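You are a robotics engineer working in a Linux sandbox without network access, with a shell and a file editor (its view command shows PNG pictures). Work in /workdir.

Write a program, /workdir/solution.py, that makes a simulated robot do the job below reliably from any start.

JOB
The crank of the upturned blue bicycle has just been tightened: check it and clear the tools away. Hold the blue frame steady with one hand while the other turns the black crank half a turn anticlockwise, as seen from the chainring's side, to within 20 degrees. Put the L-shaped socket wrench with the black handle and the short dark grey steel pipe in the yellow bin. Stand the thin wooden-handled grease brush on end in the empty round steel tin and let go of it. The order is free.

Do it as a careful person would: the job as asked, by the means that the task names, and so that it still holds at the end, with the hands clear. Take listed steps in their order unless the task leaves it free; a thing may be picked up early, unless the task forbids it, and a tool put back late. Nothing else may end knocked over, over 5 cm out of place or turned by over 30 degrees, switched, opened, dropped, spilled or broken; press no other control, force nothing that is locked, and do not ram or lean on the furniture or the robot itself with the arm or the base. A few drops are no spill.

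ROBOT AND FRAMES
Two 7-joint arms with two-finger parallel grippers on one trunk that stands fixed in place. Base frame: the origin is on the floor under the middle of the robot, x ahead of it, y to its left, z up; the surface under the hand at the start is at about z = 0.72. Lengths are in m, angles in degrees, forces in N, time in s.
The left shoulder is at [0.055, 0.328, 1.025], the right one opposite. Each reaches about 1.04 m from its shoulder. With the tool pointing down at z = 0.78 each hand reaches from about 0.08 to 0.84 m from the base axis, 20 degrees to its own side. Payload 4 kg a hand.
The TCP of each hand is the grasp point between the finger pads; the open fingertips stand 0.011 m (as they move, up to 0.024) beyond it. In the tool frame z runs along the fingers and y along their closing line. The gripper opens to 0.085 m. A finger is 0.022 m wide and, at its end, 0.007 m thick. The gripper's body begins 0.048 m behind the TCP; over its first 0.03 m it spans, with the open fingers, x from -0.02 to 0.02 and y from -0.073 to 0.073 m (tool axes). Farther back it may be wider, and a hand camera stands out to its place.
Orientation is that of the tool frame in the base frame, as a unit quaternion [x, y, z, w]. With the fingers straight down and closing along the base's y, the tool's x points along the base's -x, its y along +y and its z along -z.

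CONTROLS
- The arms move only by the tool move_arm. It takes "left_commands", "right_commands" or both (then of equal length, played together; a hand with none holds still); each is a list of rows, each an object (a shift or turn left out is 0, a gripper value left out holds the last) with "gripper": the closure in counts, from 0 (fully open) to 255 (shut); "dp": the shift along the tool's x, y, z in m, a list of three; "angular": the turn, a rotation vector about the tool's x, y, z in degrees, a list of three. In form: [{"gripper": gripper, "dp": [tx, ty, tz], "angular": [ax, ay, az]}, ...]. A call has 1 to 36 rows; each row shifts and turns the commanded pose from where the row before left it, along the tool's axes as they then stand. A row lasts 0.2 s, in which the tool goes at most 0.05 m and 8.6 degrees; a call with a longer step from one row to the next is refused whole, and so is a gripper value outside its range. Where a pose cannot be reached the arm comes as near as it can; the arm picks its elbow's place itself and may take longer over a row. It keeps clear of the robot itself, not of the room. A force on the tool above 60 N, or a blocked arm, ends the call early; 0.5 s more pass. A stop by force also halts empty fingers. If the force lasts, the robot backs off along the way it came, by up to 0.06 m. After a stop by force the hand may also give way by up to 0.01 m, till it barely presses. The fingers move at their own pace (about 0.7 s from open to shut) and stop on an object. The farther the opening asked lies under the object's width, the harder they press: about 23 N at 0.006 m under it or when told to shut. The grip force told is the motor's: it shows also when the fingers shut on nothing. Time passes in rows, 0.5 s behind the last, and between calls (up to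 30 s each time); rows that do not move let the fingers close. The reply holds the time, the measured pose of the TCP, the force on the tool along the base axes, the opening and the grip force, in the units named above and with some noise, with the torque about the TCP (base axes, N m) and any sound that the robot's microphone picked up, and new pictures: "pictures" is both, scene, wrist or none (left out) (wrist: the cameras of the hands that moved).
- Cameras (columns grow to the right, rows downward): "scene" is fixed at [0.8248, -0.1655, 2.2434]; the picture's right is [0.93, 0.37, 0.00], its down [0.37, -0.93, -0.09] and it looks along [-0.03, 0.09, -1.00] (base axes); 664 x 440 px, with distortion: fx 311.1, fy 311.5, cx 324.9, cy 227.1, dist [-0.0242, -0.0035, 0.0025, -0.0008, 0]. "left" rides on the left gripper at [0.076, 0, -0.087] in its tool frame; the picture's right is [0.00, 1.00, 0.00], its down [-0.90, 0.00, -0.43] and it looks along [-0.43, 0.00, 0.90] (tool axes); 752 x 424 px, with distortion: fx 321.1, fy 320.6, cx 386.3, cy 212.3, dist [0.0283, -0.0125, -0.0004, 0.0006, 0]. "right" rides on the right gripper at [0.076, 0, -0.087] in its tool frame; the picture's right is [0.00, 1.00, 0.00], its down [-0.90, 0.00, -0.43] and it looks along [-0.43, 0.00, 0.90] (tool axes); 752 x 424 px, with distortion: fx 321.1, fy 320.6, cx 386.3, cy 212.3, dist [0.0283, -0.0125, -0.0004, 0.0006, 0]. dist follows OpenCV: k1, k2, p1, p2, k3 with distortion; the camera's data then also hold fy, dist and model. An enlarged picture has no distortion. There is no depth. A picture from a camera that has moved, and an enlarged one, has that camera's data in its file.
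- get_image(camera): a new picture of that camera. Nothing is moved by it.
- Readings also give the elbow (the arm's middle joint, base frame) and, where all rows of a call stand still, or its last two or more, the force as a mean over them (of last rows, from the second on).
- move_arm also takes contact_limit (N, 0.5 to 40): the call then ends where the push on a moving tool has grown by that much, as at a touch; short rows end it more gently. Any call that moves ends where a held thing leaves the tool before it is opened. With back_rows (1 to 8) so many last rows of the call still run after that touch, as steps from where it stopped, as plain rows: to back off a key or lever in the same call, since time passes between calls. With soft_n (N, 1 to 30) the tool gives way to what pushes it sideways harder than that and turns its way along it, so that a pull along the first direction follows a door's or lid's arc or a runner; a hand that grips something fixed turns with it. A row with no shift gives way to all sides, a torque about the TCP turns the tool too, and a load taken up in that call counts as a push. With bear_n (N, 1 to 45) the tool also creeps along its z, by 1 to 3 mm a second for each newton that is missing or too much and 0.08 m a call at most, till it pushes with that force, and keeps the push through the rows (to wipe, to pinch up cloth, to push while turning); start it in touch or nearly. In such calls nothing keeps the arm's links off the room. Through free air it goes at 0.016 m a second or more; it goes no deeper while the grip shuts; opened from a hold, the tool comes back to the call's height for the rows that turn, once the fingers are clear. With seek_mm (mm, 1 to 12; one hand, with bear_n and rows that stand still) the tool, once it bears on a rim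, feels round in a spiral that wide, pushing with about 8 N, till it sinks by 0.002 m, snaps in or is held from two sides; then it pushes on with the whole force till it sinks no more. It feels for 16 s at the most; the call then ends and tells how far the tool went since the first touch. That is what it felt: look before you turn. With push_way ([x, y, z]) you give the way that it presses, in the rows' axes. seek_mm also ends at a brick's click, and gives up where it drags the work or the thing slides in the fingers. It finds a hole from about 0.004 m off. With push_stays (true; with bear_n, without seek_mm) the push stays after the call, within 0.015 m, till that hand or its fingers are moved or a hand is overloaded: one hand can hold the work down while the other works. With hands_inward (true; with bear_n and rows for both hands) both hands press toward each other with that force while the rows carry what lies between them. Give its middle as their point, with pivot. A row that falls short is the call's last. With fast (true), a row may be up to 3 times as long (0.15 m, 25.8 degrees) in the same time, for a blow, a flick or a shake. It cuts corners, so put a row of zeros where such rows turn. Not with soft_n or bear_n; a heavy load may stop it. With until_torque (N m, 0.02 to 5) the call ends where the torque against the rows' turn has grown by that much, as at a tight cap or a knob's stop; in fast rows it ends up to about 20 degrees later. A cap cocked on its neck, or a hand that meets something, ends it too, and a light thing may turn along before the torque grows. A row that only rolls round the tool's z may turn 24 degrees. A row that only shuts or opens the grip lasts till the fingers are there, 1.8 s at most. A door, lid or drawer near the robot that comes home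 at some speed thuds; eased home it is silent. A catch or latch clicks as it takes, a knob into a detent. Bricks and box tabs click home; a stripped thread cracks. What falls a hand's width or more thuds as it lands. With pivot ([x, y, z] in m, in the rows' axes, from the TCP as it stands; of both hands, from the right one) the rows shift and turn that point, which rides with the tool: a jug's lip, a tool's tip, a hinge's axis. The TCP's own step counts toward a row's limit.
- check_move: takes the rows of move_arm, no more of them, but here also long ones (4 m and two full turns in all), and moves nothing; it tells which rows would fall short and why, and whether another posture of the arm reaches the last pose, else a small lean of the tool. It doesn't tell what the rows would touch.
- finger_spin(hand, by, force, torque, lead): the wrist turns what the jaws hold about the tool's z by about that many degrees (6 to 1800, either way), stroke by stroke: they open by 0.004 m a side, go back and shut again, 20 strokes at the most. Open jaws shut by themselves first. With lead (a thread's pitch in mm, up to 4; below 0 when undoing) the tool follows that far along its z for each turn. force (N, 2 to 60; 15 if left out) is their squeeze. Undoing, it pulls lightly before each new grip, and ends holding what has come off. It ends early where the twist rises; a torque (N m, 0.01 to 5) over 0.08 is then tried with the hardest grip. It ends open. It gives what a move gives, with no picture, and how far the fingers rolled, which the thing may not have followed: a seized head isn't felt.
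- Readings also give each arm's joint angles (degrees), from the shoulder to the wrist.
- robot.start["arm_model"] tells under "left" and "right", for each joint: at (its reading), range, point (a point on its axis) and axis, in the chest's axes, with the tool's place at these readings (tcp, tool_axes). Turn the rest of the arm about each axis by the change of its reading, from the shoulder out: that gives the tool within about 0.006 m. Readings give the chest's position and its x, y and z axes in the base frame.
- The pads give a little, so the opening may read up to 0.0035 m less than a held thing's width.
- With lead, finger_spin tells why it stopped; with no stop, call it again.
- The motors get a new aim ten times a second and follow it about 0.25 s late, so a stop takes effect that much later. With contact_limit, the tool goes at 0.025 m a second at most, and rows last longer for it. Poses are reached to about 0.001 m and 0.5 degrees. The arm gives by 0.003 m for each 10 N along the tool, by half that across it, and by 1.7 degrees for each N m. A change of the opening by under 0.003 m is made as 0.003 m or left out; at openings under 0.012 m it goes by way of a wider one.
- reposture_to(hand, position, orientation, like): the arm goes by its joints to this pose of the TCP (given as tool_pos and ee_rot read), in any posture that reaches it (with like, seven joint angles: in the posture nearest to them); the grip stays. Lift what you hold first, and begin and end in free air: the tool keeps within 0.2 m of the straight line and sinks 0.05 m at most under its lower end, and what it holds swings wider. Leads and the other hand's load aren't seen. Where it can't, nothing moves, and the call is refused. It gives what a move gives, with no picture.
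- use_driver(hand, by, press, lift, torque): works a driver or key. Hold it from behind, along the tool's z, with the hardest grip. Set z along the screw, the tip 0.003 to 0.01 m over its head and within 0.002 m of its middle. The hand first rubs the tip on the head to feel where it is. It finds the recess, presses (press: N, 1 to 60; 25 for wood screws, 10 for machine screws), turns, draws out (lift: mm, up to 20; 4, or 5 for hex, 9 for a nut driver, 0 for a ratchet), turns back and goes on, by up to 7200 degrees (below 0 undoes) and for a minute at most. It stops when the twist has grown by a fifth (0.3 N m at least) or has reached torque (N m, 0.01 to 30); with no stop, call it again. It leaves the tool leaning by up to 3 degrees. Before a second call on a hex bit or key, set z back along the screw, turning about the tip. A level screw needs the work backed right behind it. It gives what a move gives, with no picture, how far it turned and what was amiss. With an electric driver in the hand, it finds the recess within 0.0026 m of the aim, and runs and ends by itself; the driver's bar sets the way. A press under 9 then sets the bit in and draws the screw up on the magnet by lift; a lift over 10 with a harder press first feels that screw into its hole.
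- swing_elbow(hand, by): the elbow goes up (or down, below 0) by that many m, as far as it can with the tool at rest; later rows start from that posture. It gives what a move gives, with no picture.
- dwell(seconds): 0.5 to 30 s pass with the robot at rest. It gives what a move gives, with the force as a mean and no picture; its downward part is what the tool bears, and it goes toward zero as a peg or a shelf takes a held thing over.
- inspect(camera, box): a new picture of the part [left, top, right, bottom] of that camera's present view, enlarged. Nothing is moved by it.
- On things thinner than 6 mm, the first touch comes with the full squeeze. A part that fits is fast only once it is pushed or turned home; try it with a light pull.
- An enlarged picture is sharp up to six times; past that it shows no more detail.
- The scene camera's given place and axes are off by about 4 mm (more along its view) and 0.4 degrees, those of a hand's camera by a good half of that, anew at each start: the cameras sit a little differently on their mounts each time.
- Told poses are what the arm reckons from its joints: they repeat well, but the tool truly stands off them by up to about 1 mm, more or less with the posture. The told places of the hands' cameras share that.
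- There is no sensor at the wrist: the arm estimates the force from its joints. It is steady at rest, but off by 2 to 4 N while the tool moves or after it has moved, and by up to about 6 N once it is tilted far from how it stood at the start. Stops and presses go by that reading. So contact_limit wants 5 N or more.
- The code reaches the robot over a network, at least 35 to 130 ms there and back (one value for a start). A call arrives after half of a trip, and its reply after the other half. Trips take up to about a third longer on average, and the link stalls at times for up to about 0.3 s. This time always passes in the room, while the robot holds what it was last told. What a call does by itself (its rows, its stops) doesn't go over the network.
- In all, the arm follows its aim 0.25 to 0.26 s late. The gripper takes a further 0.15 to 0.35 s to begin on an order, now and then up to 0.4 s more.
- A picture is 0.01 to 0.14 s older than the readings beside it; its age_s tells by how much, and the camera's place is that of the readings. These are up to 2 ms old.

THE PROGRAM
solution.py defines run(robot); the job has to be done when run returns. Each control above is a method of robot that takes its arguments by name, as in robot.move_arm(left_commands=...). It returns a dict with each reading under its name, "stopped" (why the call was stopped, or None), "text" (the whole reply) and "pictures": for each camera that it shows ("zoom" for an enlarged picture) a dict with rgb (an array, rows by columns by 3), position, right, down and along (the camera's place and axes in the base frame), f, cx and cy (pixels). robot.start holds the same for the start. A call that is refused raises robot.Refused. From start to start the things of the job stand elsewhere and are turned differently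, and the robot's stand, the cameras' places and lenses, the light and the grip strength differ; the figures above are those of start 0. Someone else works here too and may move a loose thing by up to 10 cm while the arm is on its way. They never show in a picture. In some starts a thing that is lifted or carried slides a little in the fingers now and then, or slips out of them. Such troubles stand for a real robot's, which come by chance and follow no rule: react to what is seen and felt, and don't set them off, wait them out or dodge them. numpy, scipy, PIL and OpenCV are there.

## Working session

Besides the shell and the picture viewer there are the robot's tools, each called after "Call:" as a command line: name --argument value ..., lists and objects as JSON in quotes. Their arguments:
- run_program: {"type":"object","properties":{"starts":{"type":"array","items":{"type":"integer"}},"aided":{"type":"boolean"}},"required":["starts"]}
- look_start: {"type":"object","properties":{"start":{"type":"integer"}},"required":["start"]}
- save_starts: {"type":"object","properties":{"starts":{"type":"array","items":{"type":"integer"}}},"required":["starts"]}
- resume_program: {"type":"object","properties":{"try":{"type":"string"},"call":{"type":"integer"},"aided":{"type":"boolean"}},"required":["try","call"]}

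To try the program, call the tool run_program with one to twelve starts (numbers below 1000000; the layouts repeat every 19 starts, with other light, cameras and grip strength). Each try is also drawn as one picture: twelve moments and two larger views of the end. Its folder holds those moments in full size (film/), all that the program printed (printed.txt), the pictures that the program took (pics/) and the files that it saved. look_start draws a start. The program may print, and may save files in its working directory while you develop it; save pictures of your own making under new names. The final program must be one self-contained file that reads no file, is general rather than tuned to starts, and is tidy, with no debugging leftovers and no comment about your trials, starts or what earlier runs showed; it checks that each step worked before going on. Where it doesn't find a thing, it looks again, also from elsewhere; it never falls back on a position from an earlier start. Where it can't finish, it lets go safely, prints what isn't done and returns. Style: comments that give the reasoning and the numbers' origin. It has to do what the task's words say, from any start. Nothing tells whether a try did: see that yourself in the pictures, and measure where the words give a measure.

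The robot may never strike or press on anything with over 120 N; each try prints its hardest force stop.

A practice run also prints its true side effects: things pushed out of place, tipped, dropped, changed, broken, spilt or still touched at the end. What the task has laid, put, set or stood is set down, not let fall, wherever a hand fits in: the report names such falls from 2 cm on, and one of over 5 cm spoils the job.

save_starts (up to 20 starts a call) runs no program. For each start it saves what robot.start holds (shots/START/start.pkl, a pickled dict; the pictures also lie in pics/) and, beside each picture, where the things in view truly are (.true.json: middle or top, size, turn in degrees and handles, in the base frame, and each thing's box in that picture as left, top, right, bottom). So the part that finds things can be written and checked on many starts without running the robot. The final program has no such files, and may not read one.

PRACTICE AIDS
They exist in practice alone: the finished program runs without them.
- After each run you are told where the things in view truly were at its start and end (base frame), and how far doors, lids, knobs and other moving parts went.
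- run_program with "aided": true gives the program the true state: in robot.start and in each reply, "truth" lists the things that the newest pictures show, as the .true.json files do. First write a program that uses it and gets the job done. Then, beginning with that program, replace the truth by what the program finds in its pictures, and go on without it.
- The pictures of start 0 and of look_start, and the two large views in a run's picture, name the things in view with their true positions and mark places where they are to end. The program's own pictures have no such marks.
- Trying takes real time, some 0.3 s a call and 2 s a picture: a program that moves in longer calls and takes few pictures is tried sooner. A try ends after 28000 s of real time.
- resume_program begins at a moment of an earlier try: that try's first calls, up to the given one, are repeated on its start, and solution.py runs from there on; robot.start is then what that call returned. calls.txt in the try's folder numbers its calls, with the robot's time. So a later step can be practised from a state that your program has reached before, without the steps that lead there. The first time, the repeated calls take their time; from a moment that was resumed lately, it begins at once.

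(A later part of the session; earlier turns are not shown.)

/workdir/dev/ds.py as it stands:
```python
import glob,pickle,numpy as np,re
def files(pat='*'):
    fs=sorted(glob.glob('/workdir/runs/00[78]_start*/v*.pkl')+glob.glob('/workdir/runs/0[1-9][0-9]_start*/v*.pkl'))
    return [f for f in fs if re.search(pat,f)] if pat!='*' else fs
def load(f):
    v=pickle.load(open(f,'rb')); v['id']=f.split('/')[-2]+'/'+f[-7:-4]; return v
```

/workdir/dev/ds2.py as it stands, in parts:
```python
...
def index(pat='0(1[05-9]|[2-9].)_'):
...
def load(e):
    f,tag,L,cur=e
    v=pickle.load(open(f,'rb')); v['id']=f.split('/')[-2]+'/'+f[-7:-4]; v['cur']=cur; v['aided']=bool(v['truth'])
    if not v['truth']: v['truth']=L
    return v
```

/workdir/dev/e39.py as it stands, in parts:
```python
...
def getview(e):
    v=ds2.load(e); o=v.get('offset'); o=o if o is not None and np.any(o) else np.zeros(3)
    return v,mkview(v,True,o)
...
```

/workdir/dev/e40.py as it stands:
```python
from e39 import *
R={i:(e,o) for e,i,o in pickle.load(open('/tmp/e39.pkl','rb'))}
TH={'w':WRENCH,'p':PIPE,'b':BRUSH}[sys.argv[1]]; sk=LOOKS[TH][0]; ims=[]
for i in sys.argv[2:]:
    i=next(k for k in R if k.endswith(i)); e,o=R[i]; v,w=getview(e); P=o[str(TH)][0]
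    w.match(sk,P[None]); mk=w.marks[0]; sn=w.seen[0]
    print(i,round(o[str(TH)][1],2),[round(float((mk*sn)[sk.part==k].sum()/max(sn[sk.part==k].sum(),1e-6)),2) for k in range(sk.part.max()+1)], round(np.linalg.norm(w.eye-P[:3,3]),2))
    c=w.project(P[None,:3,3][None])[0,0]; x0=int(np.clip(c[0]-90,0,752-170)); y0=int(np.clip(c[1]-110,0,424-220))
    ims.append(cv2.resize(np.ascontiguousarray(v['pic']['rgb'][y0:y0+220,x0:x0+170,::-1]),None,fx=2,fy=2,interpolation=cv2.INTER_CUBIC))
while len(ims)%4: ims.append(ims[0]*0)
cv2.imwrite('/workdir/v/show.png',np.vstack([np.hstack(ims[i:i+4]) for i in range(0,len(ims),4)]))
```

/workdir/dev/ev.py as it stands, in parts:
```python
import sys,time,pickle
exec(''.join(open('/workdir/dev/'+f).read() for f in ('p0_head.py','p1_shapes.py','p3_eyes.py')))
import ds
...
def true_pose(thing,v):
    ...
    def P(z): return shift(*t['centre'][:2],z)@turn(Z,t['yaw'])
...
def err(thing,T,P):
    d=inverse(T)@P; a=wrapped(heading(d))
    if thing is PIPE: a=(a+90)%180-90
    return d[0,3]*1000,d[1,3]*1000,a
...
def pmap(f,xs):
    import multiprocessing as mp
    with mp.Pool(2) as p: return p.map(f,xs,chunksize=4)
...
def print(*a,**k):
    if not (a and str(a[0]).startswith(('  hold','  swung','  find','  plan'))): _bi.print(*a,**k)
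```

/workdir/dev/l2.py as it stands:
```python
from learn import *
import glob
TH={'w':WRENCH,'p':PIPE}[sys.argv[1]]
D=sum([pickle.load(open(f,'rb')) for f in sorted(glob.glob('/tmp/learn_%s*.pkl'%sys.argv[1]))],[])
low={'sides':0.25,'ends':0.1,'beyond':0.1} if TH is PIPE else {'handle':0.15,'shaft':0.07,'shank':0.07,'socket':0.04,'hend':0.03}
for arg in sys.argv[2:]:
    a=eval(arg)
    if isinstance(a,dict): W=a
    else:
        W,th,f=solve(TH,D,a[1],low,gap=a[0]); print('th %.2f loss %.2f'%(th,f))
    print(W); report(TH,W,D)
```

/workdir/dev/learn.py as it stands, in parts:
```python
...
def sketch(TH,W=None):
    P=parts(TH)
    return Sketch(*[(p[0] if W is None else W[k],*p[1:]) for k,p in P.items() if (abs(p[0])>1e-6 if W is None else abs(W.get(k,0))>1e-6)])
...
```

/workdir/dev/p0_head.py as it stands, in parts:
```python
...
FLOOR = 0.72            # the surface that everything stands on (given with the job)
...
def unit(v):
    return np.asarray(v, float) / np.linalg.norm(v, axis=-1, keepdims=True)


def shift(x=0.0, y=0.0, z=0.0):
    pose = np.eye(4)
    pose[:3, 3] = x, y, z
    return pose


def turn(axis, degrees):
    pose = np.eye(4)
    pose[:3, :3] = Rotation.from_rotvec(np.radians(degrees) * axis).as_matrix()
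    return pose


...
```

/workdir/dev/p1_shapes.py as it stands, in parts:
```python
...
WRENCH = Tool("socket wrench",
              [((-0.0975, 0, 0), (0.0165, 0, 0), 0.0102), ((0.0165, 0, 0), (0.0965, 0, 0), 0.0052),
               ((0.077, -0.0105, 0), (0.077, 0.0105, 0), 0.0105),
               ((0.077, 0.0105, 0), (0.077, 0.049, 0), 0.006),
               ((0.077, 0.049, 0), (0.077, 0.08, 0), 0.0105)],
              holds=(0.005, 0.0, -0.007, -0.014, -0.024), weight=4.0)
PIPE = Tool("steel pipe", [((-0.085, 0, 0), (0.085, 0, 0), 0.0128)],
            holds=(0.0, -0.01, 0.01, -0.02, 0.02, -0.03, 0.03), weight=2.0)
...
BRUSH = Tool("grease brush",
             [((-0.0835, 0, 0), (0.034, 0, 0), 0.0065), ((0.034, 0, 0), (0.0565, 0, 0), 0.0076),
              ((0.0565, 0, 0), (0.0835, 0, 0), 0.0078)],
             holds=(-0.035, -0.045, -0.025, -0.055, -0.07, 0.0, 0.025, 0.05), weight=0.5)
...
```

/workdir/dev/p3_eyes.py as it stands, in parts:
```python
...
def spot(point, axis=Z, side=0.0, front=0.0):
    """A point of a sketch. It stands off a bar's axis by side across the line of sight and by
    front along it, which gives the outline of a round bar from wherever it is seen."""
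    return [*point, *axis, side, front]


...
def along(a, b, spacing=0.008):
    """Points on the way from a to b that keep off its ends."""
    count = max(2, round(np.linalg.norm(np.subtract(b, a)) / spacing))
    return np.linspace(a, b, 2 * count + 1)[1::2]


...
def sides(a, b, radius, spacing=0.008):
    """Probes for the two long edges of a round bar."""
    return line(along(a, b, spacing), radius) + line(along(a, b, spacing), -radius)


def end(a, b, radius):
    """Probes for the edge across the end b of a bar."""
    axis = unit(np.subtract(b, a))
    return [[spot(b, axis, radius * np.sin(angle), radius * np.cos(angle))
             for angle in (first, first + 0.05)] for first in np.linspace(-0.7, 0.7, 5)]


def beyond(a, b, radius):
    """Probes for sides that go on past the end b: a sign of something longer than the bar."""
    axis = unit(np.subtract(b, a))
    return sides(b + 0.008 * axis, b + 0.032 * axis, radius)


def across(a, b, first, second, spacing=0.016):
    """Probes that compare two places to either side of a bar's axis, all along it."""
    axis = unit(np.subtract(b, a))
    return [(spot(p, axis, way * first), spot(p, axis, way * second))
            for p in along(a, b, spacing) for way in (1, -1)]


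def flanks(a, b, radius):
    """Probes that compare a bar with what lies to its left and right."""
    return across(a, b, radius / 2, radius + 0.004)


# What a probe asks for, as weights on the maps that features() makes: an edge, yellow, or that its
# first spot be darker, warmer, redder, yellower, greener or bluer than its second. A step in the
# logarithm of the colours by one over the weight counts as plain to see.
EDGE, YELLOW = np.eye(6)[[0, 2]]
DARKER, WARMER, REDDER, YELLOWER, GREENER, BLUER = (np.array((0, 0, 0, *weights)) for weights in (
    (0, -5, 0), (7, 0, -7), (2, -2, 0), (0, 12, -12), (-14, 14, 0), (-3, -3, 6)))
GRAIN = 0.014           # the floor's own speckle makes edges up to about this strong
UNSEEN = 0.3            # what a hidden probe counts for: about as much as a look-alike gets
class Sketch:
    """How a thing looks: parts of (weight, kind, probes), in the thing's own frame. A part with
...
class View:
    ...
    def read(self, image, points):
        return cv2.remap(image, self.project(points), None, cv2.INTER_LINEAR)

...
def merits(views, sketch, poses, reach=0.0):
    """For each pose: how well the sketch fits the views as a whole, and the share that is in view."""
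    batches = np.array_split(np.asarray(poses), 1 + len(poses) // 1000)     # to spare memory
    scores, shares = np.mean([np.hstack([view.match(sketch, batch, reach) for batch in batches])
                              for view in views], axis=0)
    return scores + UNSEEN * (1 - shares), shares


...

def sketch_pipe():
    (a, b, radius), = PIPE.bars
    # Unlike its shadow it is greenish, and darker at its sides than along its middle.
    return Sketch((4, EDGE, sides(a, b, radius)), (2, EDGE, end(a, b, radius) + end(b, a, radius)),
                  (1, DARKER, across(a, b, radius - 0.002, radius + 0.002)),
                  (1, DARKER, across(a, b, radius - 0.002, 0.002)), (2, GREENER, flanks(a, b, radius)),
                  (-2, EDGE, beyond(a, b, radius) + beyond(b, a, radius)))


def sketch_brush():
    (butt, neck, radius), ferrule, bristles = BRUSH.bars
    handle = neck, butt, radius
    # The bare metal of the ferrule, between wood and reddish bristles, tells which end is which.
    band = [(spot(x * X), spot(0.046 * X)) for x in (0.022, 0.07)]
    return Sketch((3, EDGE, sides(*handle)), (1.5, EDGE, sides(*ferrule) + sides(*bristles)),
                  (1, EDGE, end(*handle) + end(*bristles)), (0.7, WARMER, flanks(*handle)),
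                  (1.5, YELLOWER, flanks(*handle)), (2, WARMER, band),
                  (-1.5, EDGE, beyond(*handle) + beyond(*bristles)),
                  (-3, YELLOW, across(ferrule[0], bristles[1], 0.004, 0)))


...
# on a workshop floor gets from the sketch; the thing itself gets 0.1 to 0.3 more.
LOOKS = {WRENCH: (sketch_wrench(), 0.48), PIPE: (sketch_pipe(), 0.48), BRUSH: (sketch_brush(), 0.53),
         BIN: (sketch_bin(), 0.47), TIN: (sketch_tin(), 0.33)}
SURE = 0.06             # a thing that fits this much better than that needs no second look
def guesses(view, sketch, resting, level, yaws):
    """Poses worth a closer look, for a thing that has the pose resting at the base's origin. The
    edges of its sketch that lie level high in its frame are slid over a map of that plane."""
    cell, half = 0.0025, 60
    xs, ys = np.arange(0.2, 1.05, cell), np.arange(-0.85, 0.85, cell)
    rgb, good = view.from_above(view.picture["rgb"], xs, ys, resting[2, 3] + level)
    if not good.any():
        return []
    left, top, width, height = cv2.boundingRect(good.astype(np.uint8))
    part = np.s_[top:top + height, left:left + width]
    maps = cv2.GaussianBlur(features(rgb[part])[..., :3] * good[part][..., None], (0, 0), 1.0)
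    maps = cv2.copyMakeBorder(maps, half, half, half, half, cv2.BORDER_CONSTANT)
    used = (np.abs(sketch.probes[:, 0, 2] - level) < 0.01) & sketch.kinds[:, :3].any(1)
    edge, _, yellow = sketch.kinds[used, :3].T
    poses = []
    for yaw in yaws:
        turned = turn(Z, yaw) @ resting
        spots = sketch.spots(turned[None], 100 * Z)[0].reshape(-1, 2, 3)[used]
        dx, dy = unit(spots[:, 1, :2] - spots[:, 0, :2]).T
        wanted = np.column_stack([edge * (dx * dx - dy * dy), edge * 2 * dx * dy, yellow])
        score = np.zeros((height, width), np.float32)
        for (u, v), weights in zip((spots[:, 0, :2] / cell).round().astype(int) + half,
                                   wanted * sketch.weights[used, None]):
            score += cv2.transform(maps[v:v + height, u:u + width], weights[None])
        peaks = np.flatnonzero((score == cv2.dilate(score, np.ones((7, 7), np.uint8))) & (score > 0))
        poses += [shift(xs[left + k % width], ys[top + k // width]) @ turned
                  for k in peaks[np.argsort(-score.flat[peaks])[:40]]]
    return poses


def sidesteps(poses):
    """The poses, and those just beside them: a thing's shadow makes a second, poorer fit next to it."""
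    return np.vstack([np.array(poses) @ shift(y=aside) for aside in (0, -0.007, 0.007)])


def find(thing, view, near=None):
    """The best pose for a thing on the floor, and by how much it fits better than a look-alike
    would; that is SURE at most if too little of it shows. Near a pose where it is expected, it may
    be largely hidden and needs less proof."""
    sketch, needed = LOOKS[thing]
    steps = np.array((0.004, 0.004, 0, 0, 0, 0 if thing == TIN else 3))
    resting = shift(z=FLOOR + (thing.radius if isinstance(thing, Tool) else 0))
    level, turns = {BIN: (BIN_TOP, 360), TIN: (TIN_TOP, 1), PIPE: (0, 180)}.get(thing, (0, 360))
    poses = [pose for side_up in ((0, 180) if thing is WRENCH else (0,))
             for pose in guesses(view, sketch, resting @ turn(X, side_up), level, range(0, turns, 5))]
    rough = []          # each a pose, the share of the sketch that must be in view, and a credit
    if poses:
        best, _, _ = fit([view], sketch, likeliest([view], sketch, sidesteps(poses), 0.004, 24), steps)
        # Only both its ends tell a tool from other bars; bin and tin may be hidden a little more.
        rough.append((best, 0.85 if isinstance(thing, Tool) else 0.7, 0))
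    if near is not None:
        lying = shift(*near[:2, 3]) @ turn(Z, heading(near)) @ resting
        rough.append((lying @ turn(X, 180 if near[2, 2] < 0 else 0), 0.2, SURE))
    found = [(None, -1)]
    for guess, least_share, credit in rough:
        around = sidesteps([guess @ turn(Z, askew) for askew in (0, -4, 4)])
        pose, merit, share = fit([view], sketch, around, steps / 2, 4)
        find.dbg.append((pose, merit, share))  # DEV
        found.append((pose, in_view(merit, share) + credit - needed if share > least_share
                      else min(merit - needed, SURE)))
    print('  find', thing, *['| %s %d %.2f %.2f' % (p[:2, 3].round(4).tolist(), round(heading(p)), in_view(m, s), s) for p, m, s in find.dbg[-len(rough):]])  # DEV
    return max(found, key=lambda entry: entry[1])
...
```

```bash
cd /workdir/dev; python3 e40.py p 3_1003/035 3_1003/069 6_1012/033 1_2015/012 1_2015/014 3_1003/082 3_1003/067 3_1003/074 2>&1 | tail -9 | cut -c1-200; python3 - <<'E'
import pickle
R=pickle.load(open('/tmp/e39.pkl','rb')); print(R[0][1], R[-1][1])
E
```

```text
Traceback (most recent call last):
  File "/workdir/dev/e40.py", line 5, in <module>
    i=next(k for k in R if k.endswith(i)); e,o=R[i]; v,w=getview(e); P=o[str(TH)][0]
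StopIteration
017_start10/007 031_start74/020
```

```bash
cd /workdir/dev; python3 e40.py p 3_start1003/035 3_start1003/069 6_start1012/033 1_start2015/012 1_start2015/014 3_start1003/082 3_start1003/067 3_start1003/074 2>&1 | tail -9 | cut -c1-200
```

```text
023_start1003/035 0.34 [0.69, 0.57, -0.76, -0.17, 0.23, 0.0] 0.51
023_start1003/069 0.33 [0.64, 0.37, -0.62, -0.09, 0.24, 0.0] 0.56
026_start1012/033 0.31 [0.17, 0.55, 0.11, 0.64, 0.38, 0.16] 0.52
031_start2015/012 0.37 [0.3, 0.35, 0.19, 0.8, 0.44, 0.05] 0.49
031_start2015/014 0.48 [0.62, 0.28, 0.06, 0.74, 0.29, 0.01] 0.16
023_start1003/082 0.55 [0.65, 0.66, 0.2, 0.58, 0.27, 0.01] 0.17
023_start1003/067 0 [0.0, 0.0, 0.0, 0.0, 0.0, 0.14] 0.64
023_start1003/074 0.35 [0.29, 0.42, 0.09, 0.51, 0.45, 0.06] 0.47
```

View /workdir/v/show.png

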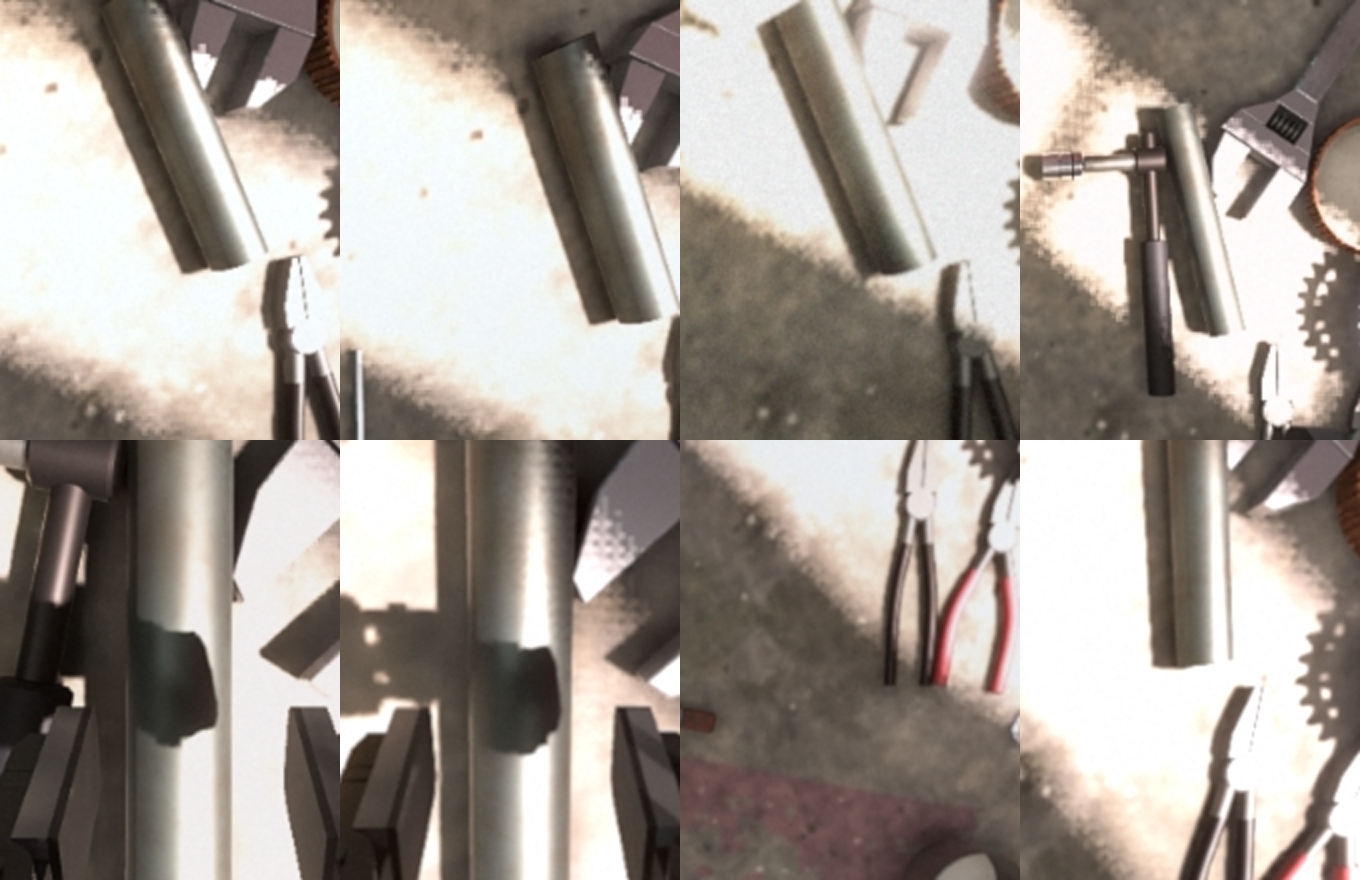

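```bash
cd /workdir/dev; python3 l2.py p "{'sides':3,'ends':2,'dark':0.6,'slope2':2.5,'green':1.5,'beyond':-1.7,'yellow':-1.3,'steps4':-6}" "{'sides':3,'ends':2,'dark':0.7,'round':0.7,'slope2':2,'green':1.6,'beyond':-2,'yellow':-1.5,'steps4':-6}" "{'sides':3,'ends':2,'dark':0.7,'round':0.7,'slope2':2,'green':1.6,'beyond':-2,'yellow':-1.5,'steps2':-5}" "{'sides':3,'ends':2,'dark':0.6,'slope2':2.5,'green2':1.5,'beyond':-2,'yellow':-1.5,'steps4':-7}" "{'sides':3,'ends':2,'dark':0.6,'slope2':2.5,'greenmid':1.2,'beyond':-2,'yellow':-1.5,'steps4':-7}" 2>&1 | cut -c1-330
```

```text
{'sides': 3, 'ends': 2, 'dark': 0.6, 'slope2': 2.5, 'green': 1.5, 'beyond': -1.7, 'yellow': -1.3, 'steps4': -6}
 true 666 [0.44 0.47 0.58 0.64] 0.16:3_1003/035 0.19:3_1003/069 0.19:3_1003/069 0.34:6_1012/033 0.35:6_1012/033
 in bin 114 0.43:0_95/040 0.43:0_95/040 0.48:3_1008/039
 watch 0.40:2_1003/144 0.44:1_2015/014 0.44:1_2015/014 0.45:3_1003/082 0.45:3_1003/082
 false 0.41:1_88/031[0.32, 0.72] 0.41:1_88/031[0.32, 0.71] 0.37:3_1003/067[0.42, 0.38] 0.36:1_2006/009[0.7, -0.46] 0.36:1_2007/007[0.67, -0.33]
 false part 0.44:2_1001/024[0.34, 0.04] 0.43:2_1003/027[0.8, -0.16] 0.43:2_1005/021[0.38, 0.37] 0.43:7_8/009[0.39, -0.24] 0.42:1_2016/007[0.2, -0.37]
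{'sides': 3, 'ends': 2, 'dark': 0.7, 'round': 0.7, 'slope2': 2, 'green': 1.6, 'beyond': -2, 'yellow': -1.5, 'steps4': -6}
 true 654 [0.43 0.48 0.58 0.64] 0.15:3_1003/035 0.18:3_1003/069 0.18:3_1003/069 0.34:6_1012/033 0.35:6_1012/033
 in bin 114 0.42:0_95/040 0.43:0_95/040 0.48:3_1008/039
 watch 0.44:1_2015/014 0.44:1_2015/014 0.45:3_1003/082 0.45:3_1003/082 0.46:6_1012/068
 false 0.42:1_88/031[0.32, 0.72] 0.42:1_88/031[0.32, 0.71] 0.38:1_2007/011[0.68, -0.32] 0.37:1_2006/011[0.63, -0.27] 0.37:1_2007/011[0.68, -0.32]
 false part 0.44:2_1001/024[0.34, 0.04] 0.43:2_1003/027[0.8, -0.16] 0.43:2_1005/021[0.38, 0.37] 0.42:7_8/009[0.39, -0.24] 0.42:1_2016/007[0.2, -0.37]
{'sides': 3, 'ends': 2, 'dark': 0.7, 'round': 0.7, 'slope2': 2, 'green': 1.6, 'beyond': -2, 'yellow': -1.5, 'steps2': -5}
 true 638 [0.42 0.46 0.57 0.63] 0.14:3_1003/035 0.18:3_1003/069 0.18:3_1003/069 0.33:6_1012/033 0.34:6_1012/033
 in bin 114 0.41:0_95/040 0.41:0_95/040 0.46:3_1008/039
 watch 0.41:1_2015/014 0.41:1_2015/014 0.43:3_1003/082 0.43:3_1003/082 0.44:6_1012/068
 false 0.41:1_88/031[0.32, 0.72] 0.39:1_88/031[0.32, 0.71] 0.38:1_2006/011[0.63, -0.27] 0.37:1_2006/011[0.63, -0.27] 0.37:1_2013/011[0.63, -0.27]
 false part 0.44:2_1001/024[0.34, 0.04] 0.43:2_1003/027[0.8, -0.16] 0.42:2_1005/021[0.38, 0.37] 0.42:7_8/009[0.39, -0.24] 0.42:1_2016/007[0.2, -0.37]
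{'sides': 3, 'ends': 2, 'dark': 0.6, 'slope2': 2.5, 'green2': 1.5, 'beyond': -2, 'yellow': -1.5, 'steps4': -7}
 true 662 [0.44 0.48 0.58 0.64] 0.16:3_1003/035 0.19:3_1003/069 0.19:3_1003/069 0.35:6_1012/033 0.36:6_1012/033
 in bin 114 0.41:0_95/040 0.42:0_95/040 0.48:3_1008/039
 watch 0.37:2_1003/144 0.44:1_2015/014 0.44:1_2015/014 0.44:3_1003/082 0.44:3_1003/082
 false 0.41:1_88/031[0.32, 0.71] 0.41:1_88/031[0.32, 0.72] 0.38:1_2006/009[0.7, -0.46] 0.37:1_2007/011[0.68, -0.32] 0.36:1_2007/011[0.68, -0.32]
 false part 0.44:2_1001/024[0.34, 0.04] 0.43:2_1003/027[0.8, -0.16] 0.43:2_1005/021[0.38, 0.37] 0.43:7_8/009[0.39, -0.24] 0.42:1_2016/007[0.2, -0.37]
{'sides': 3, 'ends': 2, 'dark': 0.6, 'slope2': 2.5, 'greenmid': 1.2, 'beyond': -2, 'yellow': -1.5, 'steps4': -7}
 true 660 [0.44 0.47 0.6  0.67] 0.18:3_1003/035 0.22:3_1003/069 0.22:3_1003/069 0.34:6_1012/033 0.34:3_1003/035
 in bin 114 0.44:0_95/040 0.44:0_95/040 0.47:3_1008/039
 watch 0.44:1_2015/014 0.44:1_2015/014 0.46:1_2016/014 0.47:2_1003/144 0.47:1_2015/013
 false 0.38:1_88/031[0.32, 0.71] 0.37:1_2006/009[0.7, -0.46] 0.37:3_1003/067[0.42, 0.38] 0.37:1_88/031[0.32, 0.72] 0.36:1_2007/007[0.67, -0.33]
 false part 0.47:7_9/015[0.48, -0.19] 0.45:2_1001/024[0.34, 0.04] 0.44:2_1003/027[0.8, -0.16] 0.44:2_1005/021[0.38, 0.37] 0.43:7_8/009[0.39, -0.24]
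```

```bash
cd /workdir/dev; python3 - <<'E'
import re
s=open('p3_eyes.py').read()
old=s[s.index('def sketch_pipe():'):s.index('def sketch_brush():')]
new='''def sketch_pipe():
    (a, b, radius), = PIPE.bars
    # Unlike its shadow it is greenish, and gets darker toward its sides. Unlike pliers and other
    # things of its width, it looks the same all along.
    return Sketch((3, EDGE, sides(a, b, radius)), (2, EDGE, end(a, b, radius) + end(b, a, radius)),
                  (0.6, DARKER, across(a, b, radius - 0.002, radius + 0.002)),
                  (2.5, 2 * DARKER, across(a, b, 0.009, 0.005)),
                  (1.2, 2 * GREENER, across(a, b, 0, radius + 0.004)),
                  (-2, EDGE, beyond(a, b, radius) + beyond(b, a, radius)),
                  (-7, 2 * DARKER, lengthwise(a, b, radius)), (-1.5, YELLOW, across(a, b, 0.004, 0)))


'''
s=s.replace(old,new)
s=s.replace('''    return across(a, b, radius / 2, radius + 0.004)

''','''    return across(a, b, radius / 2, radius + 0.004)


def lengthwise(a, b, radius):
    """Probes that compare each place on a bar with its neighbours, 4 mm up and down the bar."""
    axis, points = unit(np.subtract(b, a)), along(a, b, 0.004)
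    return [(spot(p, axis, side), spot(q, axis, side)) for side in (-radius / 2, radius / 2)
            for pair in zip(points, points[1:]) for p, q in (pair, pair[::-1])]

''')
s=s.replace("PIPE: (sketch_pipe(), 0.48)","PIPE: (sketch_pipe(), 0.41)")
s=s.replace("else min(merit - needed, SURE)))","else min(merit - needed, (merit - needed) / 10)))")
s=s.replace('''    would; that is SURE at most if too little of it shows. Near a pose where it is expected, it may
    be largely hidden and needs less proof."""''','''    would. If too little of it shows only a tenth of that counts, which is never SURE. Near a pose
    where it is expected, it may be largely hidden and needs less proof."""''')
open('p3_eyes.py','w').write(s)
E
cat e18.py; cat ev.py | head -70
```

```text
from ev import *
import ds2,builtins
print_=print
def print(*a): pass
find.__globals__['print']=print
TH={'w':WRENCH,'p':PIPE,'b':BRUSH,'B':BIN,'t':TIN}[sys.argv[1]]
def one(e):
    v=ds2.load(e); T=true_pose(TH,v); o=v.get('offset'); w=mkview(v,True,o if o is not None and np.any(o) else off(v))
    if v['tag'].startswith('watch') and v['cur']!=str(TH): return []
    isT=isinstance(T,np.ndarray); sk=LOOKS[TH][0]; rng=np.random.default_rng(1)
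    vis=w.match(sk,T[None])[1][0] if isT and unit(w.eye-T[:3,3])[2]>0.65 else 0
    near=T@shift(*rng.normal(0,0.003,2))@turn(Z,rng.normal(0,1.5)) if vis>0.2 else None
    find.dbg=[]; find(TH,w,near); out=[]
    for kind,(P,m,sh) in zip(('all','near'),find.dbg):
        e=err(TH,T,P) if isT else (99,99,99); ok=np.hypot(e[0],e[1])<14 and (abs(e[2])<6 or TH==TIN) and P[2,2]>0
        out.append((v['id'],v['tag'],kind,in_view(m,sh),sh,vis,ok,np.round(e,1),P[:2,3].round(2).tolist()))
    return out
if __name__=='__main__':
    tags=('look_down<search','watch<take') if len(sys.argv)<3 else sys.argv[2:]
    E=[e for e in ds2.index() if e[1].startswith(tuple(tags)) and NAMES[TH] in e[2]]
    R=sum(pmap(one,E),[]); f=lambda x:round(float(x),2)
    A=[r for r in R if r[2]=='all' and r[4]>0.85]
    T=sorted([r for r in A if r[6]],key=lambda r:r[3]); F=sorted([r for r in A if not r[6]],key=lambda r:-r[3])
    print_('true',len(T),[(r[0],f(r[3])) for r in T[:5]]); print_('false',len(F),[(r[0],f(r[3]),r[8]) for r in F[:6]])
    print_('missed',[(r[0],f(r[3]),r[7]) for r in R if r[2]=='all' and r[5]>0.97 and not r[6]])
    for tag in sorted({r[1] for r in R}):
        g=[r for r in R if r[1]==tag and r[2]=='near' and r[5]>(0.8 if tag.startswith('look') else 0)]
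        if not g: continue
        e=np.abs([r[7] for r in g]); print_(tag,len(g),'sc',np.percentile([r[3] for r in g],[0,5,50]).round(2),'e95',np.percentile(e,95,axis=0).round(1),'max',e.max(0),[g[k][0] for k in e.argmax(0)])
import sys,time,pickle
exec(''.join(open('/workdir/dev/'+f).read() for f in ('p0_head.py','p1_shapes.py','p3_eyes.py')))
import ds
from dv import save
cv2.setNumThreads(1)
NAMES={WRENCH:'socket wrench',PIPE:'steel pipe',BRUSH:'grease brush',BIN:'spares bin',TIN:'open tin'}
BY={v:k for k,v in NAMES.items()}
def true_pose(thing,v):
    t=v['truth'].get(NAMES[thing])
    if not t: return None
    def P(z): return shift(*t['centre'][:2],z)@turn(Z,t['yaw'])
    if isinstance(thing,Tool) and t['foot_top_z'][1]>0.7205+2*thing.radius+0.002: return 'up'
    if thing is WRENCH: return P(FLOOR+WRENCH.radius)@turn(Z,180)@shift(0,-0.0345)
    if thing is PIPE: return P(FLOOR+PIPE.radius)
    if thing is BRUSH: return P(FLOOR+0.0065)
    if thing==BIN: return P(FLOOR)@turn(Z,-90)
    return shift(*t['centre'][:2],FLOOR)
def mkview(v,held=True,offset=np.zeros(3)):
    w=View(v['pic'],v['hand'][:3,:3]@offset); w.cover_hand(v['hand'],v['opening'])
    if v['held'] and held: w.cover_tool(BY[v['held']],v['hand']@v['hold'])
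    return w
def err(thing,T,P):
    d=inverse(T)@P; a=wrapped(heading(d))
    if thing is PIPE: a=(a+90)%180-90
    return d[0,3]*1000,d[1,3]*1000,a
def draw(w,sketch,P,im=None,col=(0,255,0)):
    if im is None: im=(w.picture['rgb']*(0.5+0.5*w.free[...,None])).astype(np.uint8)
    u=w.project(sketch.spots(P[None],w.eye))[0,::2]
    for (x,y),k in zip(u,sketch.kinds):
        if k[0] and abs(x)<2000 and abs(y)<2000: cv2.circle(im,(int(round(x)),int(round(y))),1,col,-1)
    return im
OFFS=pickle.load(open('/workdir/dev/offs.pkl','rb'))
def off(v): return OFFS[int(v['id'].split('start')[1].split('/')[0]),v['side']]
def cview(v,held=True): return mkview(v,held,off(v))
def pmap(f,xs):
    import multiprocessing as mp
    with mp.Pool(2) as p: return p.map(f,xs,chunksize=4)
def true_bike(v):
    for n in (3,4,1,2,6):
        u=ds.load('/workdir/runs/'+v['id'][:-3]+'v%03d.pkl'%n)
        if 'crank' in u['truth']: return shift(*u['truth']['crank']['pivot'])@turn(Z,-80)
def true_angle(v): return 26+v['truth']['crank']['now']
SKETCHES={k:v[0] for k,v in LOOKS.items()}
def sc_of(m,sh): return (m-UNSEEN*(1-sh))/max(sh,0.01)
import builtins as _bi
def print(*a,**k):
    if not (a and str(a[0]).startswith(('  hold','  swung','  find','  plan'))): _bi.print(*a,**k)
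```

```bash
cd /workdir/dev; cat > e42.py <<'E'
# run the real find on the indexed views
from e39 import *
TH={'w':WRENCH,'p':PIPE,'b':BRUSH}[sys.argv[1]]
def one(a):
    e,i,o=a; t=o[str(TH)]; v,w=getview(e); rng=np.random.default_rng(1)
    watch=e[1].startswith('watch')
    if watch and v['cur']!=str(TH): return None
    near=t[0]@shift(*rng.normal(0,0.003,2))@turn(Z,rng.normal(0,1.5)) if watch and t else None
    t0=time.process_time(); find.dbg=[]; P,m=find(TH,w,near); dt=time.process_time()-t0
    T=true_pose(TH,v) if v['aided'] else None
    T=T if isinstance(T,np.ndarray) and t and t[3]=='floor' else (t[0] if t else None)
    er=np.round(err(TH,T,P),1) if P is not None and T is not None else np.array([99,99,99])
    return i[2:].replace('_start','_'),watch,t[2] if t else 0,round(float(m),2),er,P is not None and P[:2,3].round(2).tolist(),v['aided'],dt,t and t[3]
if __name__=='__main__':
    R=[r for r in pickle.load(open('/tmp/e39.pkl','rb')) if str(TH) in r[2]]
    if len(sys.argv)>2: R=[r for r in R if r[2][str(TH)] and r[2][str(TH)][2]>0.15]
    A=[a for a in pmap(one,R) if a]; pickle.dump(A,open('/tmp/e42%s.pkl'%sys.argv[1],'wb'))
    ok=lambda a:np.hypot(*a[4][:2])<12 and abs(a[4][2])<6
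    full=[a for a in A if not a[1] and a[2]>0.9]
    print('full',len(full),'sure',sum(ok(a) and a[3]>SURE for a in full),'time',np.mean([a[7] for a in A]).round(2))
    print(' weak',[(a[0],a[3]) for a in sorted(full,key=lambda a:a[3]) if ok(a) and a[3]<=SURE])
    print(' missed',[(a[0],a[3],a[4].tolist()) for a in full if not ok(a)])
    print('false',[(a[0],a[3],a[5],a[4].tolist()) for a in sorted(A,key=lambda a:-a[3]) if not ok(a) and a[3]>0][:10])
    W=[a for a in A if a[1]]; print('watch',len(W),[(a[0],a[3]) for a in sorted(W,key=lambda a:a[3])[:6]])
    for nm,G in (('watch',W),('far',full)):
        E=np.abs([a[4] for a in G if ok(a)]); print(nm,np.percentile(E,[50,95,100],axis=0).round(1).tolist())
E
time python3 e42.py p 2>&1 | tail -9 | cut -c1-900
```

```text
Still running in the background as job /tmp/bash_jobs.1000/f7149b21745d (pid 10444).
```

```bash
cat /tmp/bash_jobs.1000/f7149b21745d/stdout /tmp/bash_jobs.1000/f7149b21745d/stderr | cut -c1-1000
```

```text
full 168 sure 152 time 1.75
 weak [('3_1003/069', -0.0), ('1_2015/003', 0.02), ('1_2015/012', 0.02), ('1_2015/016', 0.03), ('0_95/040', 0.04), ('3_1003/009', 0.06), ('3_1008/039', 0.06), ('3_1008/066', 0.06), ('1_2015/011', 0.06), ('1_2016/012', 0.06)]
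 missed [('7_6/022', -0.1, [-275.7, -503.4, 20.7]), ('9_38/026', -0.17, [320.5, 81.8, -24.3]), ('0_88/034', -0.13, [-349.7, -391.7, -35.0]), ('1_88/045', -0.11, [423.3, 247.8, -7.7]), ('3_1006/020', 0.24, [-16.2, 0.2, -0.2]), ('6_1008/020', -0.06, [190.7, -89.4, -58.6])]
false [('3_1006/020', 0.24, [0.28, 0.23], [-16.2, 0.2, -0.2])]
watch 120 [('1_2015/014', 0.08), ('3_1003/082', 0.12), ('1_2015/013', 0.12), ('1_2016/014', 0.12), ('6_1012/068', 0.15), ('1_2013/014', 0.15)]
watch [[0.1, 0.1, 0.1], [1.2, 1.6, 0.5], [2.2, 3.0, 0.9]]
far [[0.2, 0.1, 0.1], [2.6, 2.6, 0.6], [11.7, 6.5, 1.0]]

real	10m45.763s
user	19m46.229s
sys	1m15.397s
```

```bash
cd /workdir/dev; python3 e40.py p 7_start6/022 9_start38/026 0_start88/034 1_start88/045 3_start1006/020 6_start1008/020 0_start95/040 3_start1008/039 2>&1 | tail -9 | cut -c1-200
```

```text
017_start6/022 0.62 [0.64, 0.13, 0.74, 0.96, 0.99, 0.0, 0.09, 0.33] 0.49
019_start38/026 0.71 [0.73, 0.4, 0.99, 0.95, 1.0, 0.07, 0.09, 0.03] 0.49
020_start88/034 0.62 [0.71, 0.24, 0.89, 0.57, 1.0, 0.07, 0.07, 0.06] 0.49
021_start88/045 0.65 [0.77, 0.22, 0.84, 0.55, 0.99, 0.0, 0.08, 0.17] 0.48
023_start1006/020 0.72 [0.86, 0.18, 0.98, 0.96, 1.0, 0.01, 0.13, 0.0] 0.48
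026_start1008/020 0.65 [0.6, 0.25, 0.87, 0.94, 1.0, 0.0, 0.08, 0.01] 0.49
020_start95/040 0.55 [0.68, 0.36, 0.84, 0.61, 0.57, 0.0, 0.15, 0.23] 0.5
023_start1008/039 0.55 [0.5, 0.3, 0.72, 0.59, 0.9, 0.0, 0.09, 0.09] 0.68
```

View /workdir/v/show.png

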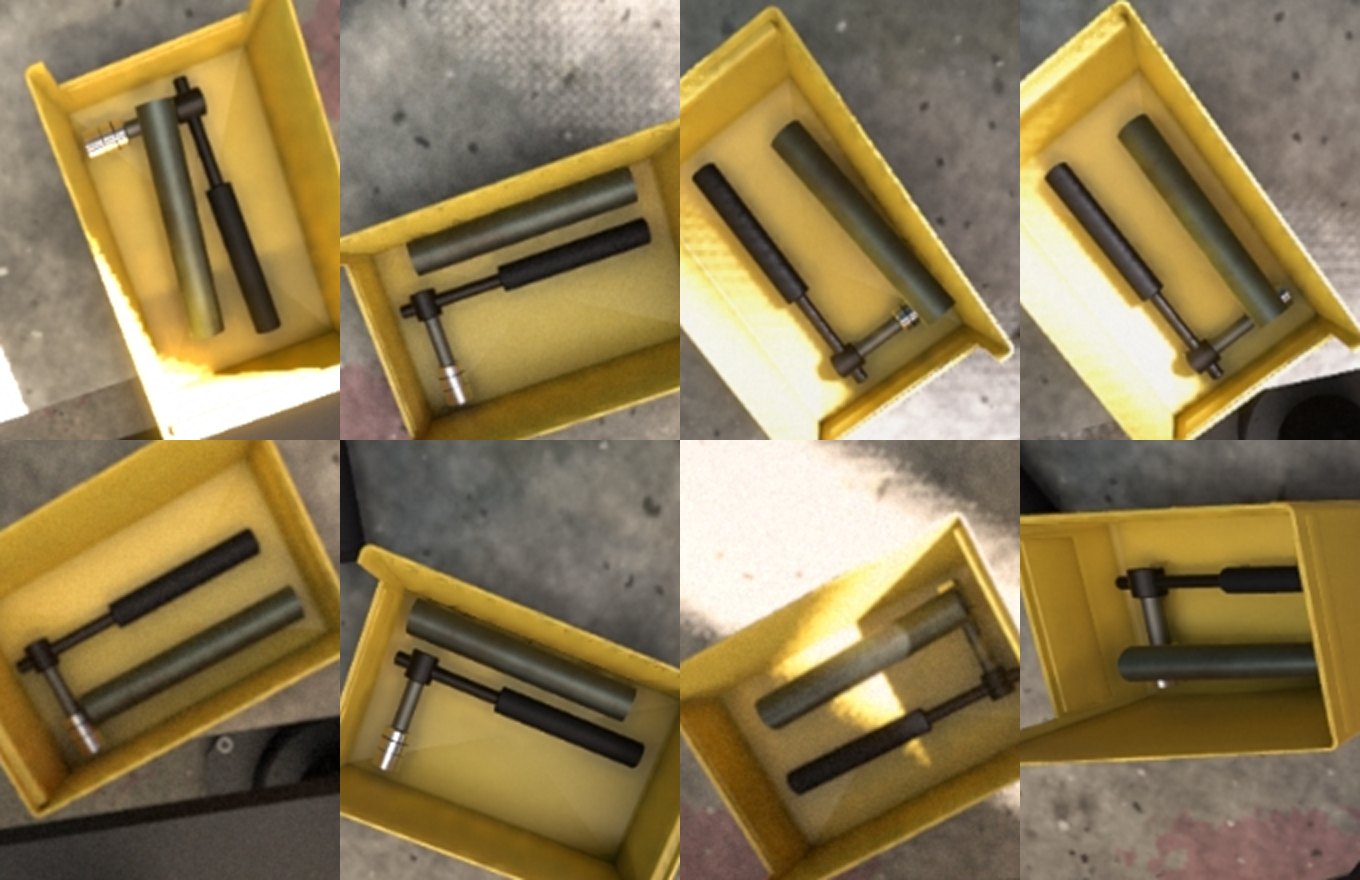

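```bash
cd /workdir/dev; python3 l2.py p "{'sides':3,'ends':2,'dark':0.6,'slope2':2.5,'greenmid':1.2,'beyond':-2,'steps4':-7}" "{'sides':3,'ends':2,'dark':0.6,'slope2':2.5,'greenmid':1.2,'beyond':-2,'steps4':-7,'yel':-1}"  2>&1 | cut -c1-330
```

```text
{'sides': 3, 'ends': 2, 'dark': 0.6, 'slope2': 2.5, 'greenmid': 1.2, 'beyond': -2, 'steps4': -7}
 true 633 [0.45 0.48 0.6  0.66] 0.18:3_1003/035 0.22:3_1003/069 0.22:3_1003/069 0.35:6_1012/033 0.36:6_1012/033
 in bin 114 0.47:0_95/040 0.47:0_95/040 0.48:3_1008/039
 watch 0.44:1_2015/014 0.44:1_2015/014 0.46:1_2016/014 0.47:1_2015/013 0.47:1_2015/013
 false 0.45:3_1003/067[0.42, 0.38] 0.43:3_1003/074[0.41, 0.38] 0.41:6_1013/024[0.3, 0.05] 0.40:1_2007/020[0.44, 0.22] 0.39:1_88/023[0.51, 0.27]
 false part 0.50:2_1002/008[0.48, 0.38] 0.46:7_9/015[0.48, -0.19] 0.45:2_1001/024[0.34, 0.04] 0.44:2_1003/027[0.8, -0.16] 0.44:1_22/006[0.33, 0.3]
{'sides': 3, 'ends': 2, 'dark': 0.6, 'slope2': 2.5, 'greenmid': 1.2, 'beyond': -2, 'steps4': -7, 'yel': -1}
 true 646 [0.43 0.47 0.59 0.66] 0.15:3_1003/035 0.20:3_1003/069 0.20:3_1003/069 0.34:3_1003/035 0.34:6_1012/033
 in bin 114 0.45:0_95/040 0.45:0_95/040 0.48:3_1008/039
 watch 0.42:1_2015/014 0.42:1_2015/014 0.44:1_2016/014 0.46:1_2015/013 0.46:1_2015/013
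 false 0.45:3_1003/067[0.42, 0.38] 0.43:3_1003/074[0.41, 0.38] 0.41:6_1013/024[0.3, 0.05] 0.38:1_88/031[0.32, 0.71] 0.38:1_2006/009[0.7, -0.46]
 false part 0.46:2_1002/008[0.48, 0.38] 0.45:2_1001/024[0.34, 0.04] 0.44:2_1003/027[0.8, -0.16] 0.44:2_1005/021[0.38, 0.37] 0.43:6_1008/020[0.5, 0.39]
```

```bash
cd /workdir/dev; python3 - <<'E'
s=open('p3_eyes.py').read()
s=s.replace('''    edge, _, yellow = sketch.kinds[used, :3].T
''','''    edge, _, yellow = sketch.kinds[used, :3].T
    yellow *= sketch.weights[used] > 0      # a tool in the bin mirrors its colour
''')
open('p3_eyes.py','w').write(s)
E
time python3 e42.py p t 2>&1 | tail -9 | cut -c1-900
```

```text
full 168 sure 148 time 1.84
 weak [('3_1003/069', -0.0), ('1_2015/003', 0.02), ('1_2015/012', 0.02), ('1_2015/016', 0.03), ('0_95/040', 0.04), ('3_1003/009', 0.06), ('3_1008/039', 0.06), ('1_2015/011', 0.06), ('1_2016/012', 0.06)]
 missed [('2_1003/026', -0.05, [282.2, 108.0, 48.1]), ('3_1003/062', -0.07, [208.6, -73.0, -11.2]), ('3_1003/063', 0.0, [250.7, -232.8, 69.4]), ('3_1003/068', -0.05, [254.1, -249.6, 72.4]), ('3_1003/080', -0.05, [68.3, -92.3, -89.2]), ('3_1008/066', 0.06, [-20.7, 0.2, 0.0]), ('6_1012/009', -0.06, [370.6, 247.7, -53.8]), ('1_2007/011', -0.07, [281.8, 109.7, 50.1]), ('1_2016/016', -0.05, [174.6, -686.1, -1.1]), ('1_69/012', -0.04, [185.9, -505.2, -4.3]), ('1_69/016', -0.04, [207.6, -605.4, 0.8])]
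false [('3_1008/066', 0.06, [0.42, 0.48], [-20.7, 0.2, 0.0])]
watch 120 [('1_2015/014', 0.08), ('3_1003/082', 0.12), ('1_2015/013', 0.12), ('1_2016/014', 0.12), ('6_1012/068', 0.15), ('1_2013/014', 0.15)]
watch [[0.1, 0.1, 0.1], [1.2, 1.6, 0.5], [2.2, 3.0, 0.9]]
far [[0.1, 0.1, 0.1], [2.7, 2.4, 0.6], [11.7, 6.6, 1.1]]
real	6m27.101s
user	11m59.597s
sys	0m39.277s
```

```bash
cd /workdir/dev; cat > e43.py <<'E'
from e39 import *
R={i[2:].replace('_start','_'):(e,o) for e,i,o in pickle.load(open('/tmp/e39.pkl','rb'))}
TH={'w':WRENCH,'p':PIPE,'b':BRUSH}[sys.argv[1]]; sk=LOOKS[TH][0]
for i in sys.argv[2:]:
    e,o=R[i]; v,w=getview(e); T=o[str(TH)][0]; resting=shift(z=FLOOR+TH.radius)
    G=np.array([p for su in ((0,180) if TH is WRENCH else (0,)) for p in guesses(w,sk,resting@turn(X,su),0,range(0,180 if TH is PIPE else 360,5))])
    S=sidesteps(G); m,s=merits([w],sk,S,0.004); order=np.argsort(-m)
    E=np.array([err(TH,T,P) for P in S[order]]); near=(np.abs(E[:,0])<20)&(np.abs(E[:,1])<8)&(np.abs(E[:,2])<6)
    print(i,len(G),'true',merits([w],sk,[T],0.004)[0].round(2),merits([w],sk,[T])[0].round(2),'top',m[order[[0,23]]].round(2),s[order[[0,23]]].round(2),[(int(k),E[k].round(0).tolist(),round(float(m[order[k]]),2)) for k in np.flatnonzero(near)[:3]])
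E
python3 e43.py p 2_1003/026 3_1003/062 3_1003/063 3_1003/080 6_1012/009 1_2007/011 1_2016/016 1_69/012 1_69/016 | cut -c1-300
```

```text
2_1003/026 1440 true [0.44] [0.5] top [0.3  0.26] [0.14 0.25] [(39, [-2.0, 2.0, 3.0], 0.24), (60, [0.0, 4.0, -2.0], 0.23), (365, [-13.0, 4.0, -2.0], 0.1)]
3_1003/062 1440 true [0.42] [0.52] top [0.32 0.26] [0.12 0.24] [(111, [-3.0, -1.0, -2.0], 0.22), (215, [12.0, 2.0, -2.0], 0.19), (440, [-6.0, -5.0, 3.0], 0.11)]
3_1003/063 1440 true [0.48] [0.56] top [0.37 0.29] [0.11 0.15] [(97, [-3.0, 2.0, 2.0], 0.23), (784, [3.0, 5.0, -3.0], 0.04), (987, [-9.0, -6.0, -3.0], 0.01)]
3_1003/080 1440 true [0.38] [0.47] top [0.33 0.28] [0.11 0.13] [(2, [-0.0, -2.0, -2.0], 0.33), (76, [-2.0, 0.0, 3.0], 0.23), (815, [0.0, 5.0, -2.0], 0.05)]
6_1012/009 1440 true [0.45] [0.5] top [0.32 0.29] [0.2  0.13] []
1_2007/011 1440 true [0.63] [0.69] top [0.36 0.3 ] [0.46 0.21] [(77, [-6.0, -3.0, 2.0], 0.28), (166, [-4.0, 3.0, -3.0], 0.22), (237, [-4.0, -4.0, -3.0], 0.19)]
1_2016/016 1440 true [0.42] [0.48] top [0.34 0.27] [0.12 0.18] [(45, [-12.0, 3.0, -3.0], 0.24), (101, [-5.0, 0.0, 2.0], 0.19), (157, [15.0, 3.0, 2.0], 0.16)]
1_69/012 1440 true [0.48] [0.52] top [0.34 0.3 ] [0.1  0.22] [(73, [-2.0, 3.0, 3.0], 0.24), (84, [-11.0, 3.0, -2.0], 0.2), (175, [15.0, 4.0, 3.0], 0.13)]
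1_69/016 1440 true [0.51] [0.56] top [0.34 0.29] [0.11 0.24] [(48, [-3.0, 3.0, 2.0], 0.26), (231, [-1.0, -5.0, -3.0], 0.11), (847, [0.0, -6.0, 2.0], -0.03)]
```

```bash
cd /workdir/dev; sed -i 's/order=np.argsort(-m)$/order=np.argsort(-np.where(s>0.5,m,-1))/' e43.py; python3 e43.py p 2_1003/026 3_1003/062 3_1003/063 3_1003/080 6_1012/009 1_2007/011 1_2016/016 1_69/012 1_69/016 3_1003/069 1_2015/003| cut -c1-300
```

```text
2_1003/026 1440 true [0.44] [0.5] top [0.27 0.17] [0.68 0.52] [(2, [-2.0, 2.0, 3.0], 0.24), (3, [0.0, 4.0, -2.0], 0.23), (154, [-13.0, 4.0, -2.0], 0.1)]
3_1003/062 1440 true [0.42] [0.52] top [0.25 0.19] [0.61 0.59] [(8, [-3.0, -1.0, -2.0], 0.22), (32, [12.0, 2.0, -2.0], 0.19), (148, [-6.0, -5.0, 3.0], 0.11)]
3_1003/063 1440 true [0.48] [0.56] top [0.28 0.15] [0.59 0.59] [(3, [-3.0, 2.0, 2.0], 0.23), (404, [3.0, 5.0, -3.0], 0.04), (603, [-9.0, -6.0, -3.0], 0.01)]
3_1003/080 1440 true [0.38] [0.47] top [0.33 0.19] [0.91 0.51] [(0, [-0.0, -2.0, -2.0], 0.33), (4, [-2.0, 0.0, 3.0], 0.23), (524, [0.0, 5.0, -2.0], 0.05)]
6_1012/009 1440 true [0.45] [0.5] top [0.23 0.17] [0.54 0.65] []
1_2007/011 1440 true [0.63] [0.69] top [0.28 0.19] [0.99 0.66] [(0, [-6.0, -3.0, 2.0], 0.28), (9, [-4.0, 3.0, -3.0], 0.22), (24, [-4.0, -4.0, -3.0], 0.19)]
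1_2016/016 1440 true [0.42] [0.48] top [0.24 0.17] [1.   0.67] [(0, [-12.0, 3.0, -3.0], 0.24), (5, [-5.0, 0.0, 2.0], 0.19), (33, [15.0, 3.0, 2.0], 0.16)]
1_69/012 1440 true [0.48] [0.52] top [0.24 0.14] [1.   0.57] [(0, [-2.0, 3.0, 3.0], 0.24), (3, [-11.0, 3.0, -2.0], 0.2), (36, [15.0, 4.0, 3.0], 0.13)]
1_69/016 1440 true [0.51] [0.56] top [0.26 0.12] [1.   0.71] [(0, [-3.0, 3.0, 2.0], 0.26), (32, [-1.0, -5.0, -3.0], 0.11), (613, [0.0, -6.0, 2.0], -0.03)]
3_1003/069 1440 true [0.19] [0.22] top [0.31 0.17] [0.82 0.59] [(41, [3.0, -1.0, 2.0], 0.15), (145, [-7.0, -5.0, -3.0], 0.1), (403, [-9.0, -2.0, 2.0], 0.04)]
1_2015/003 1440 true [0.4] [0.42] top [0.31 0.18] [1.   0.51] [(0, [2.0, -0.0, -3.0], 0.31), (1, [2.0, -0.0, 2.0], 0.3), (2, [-14.0, 1.0, -3.0], 0.27)]
```

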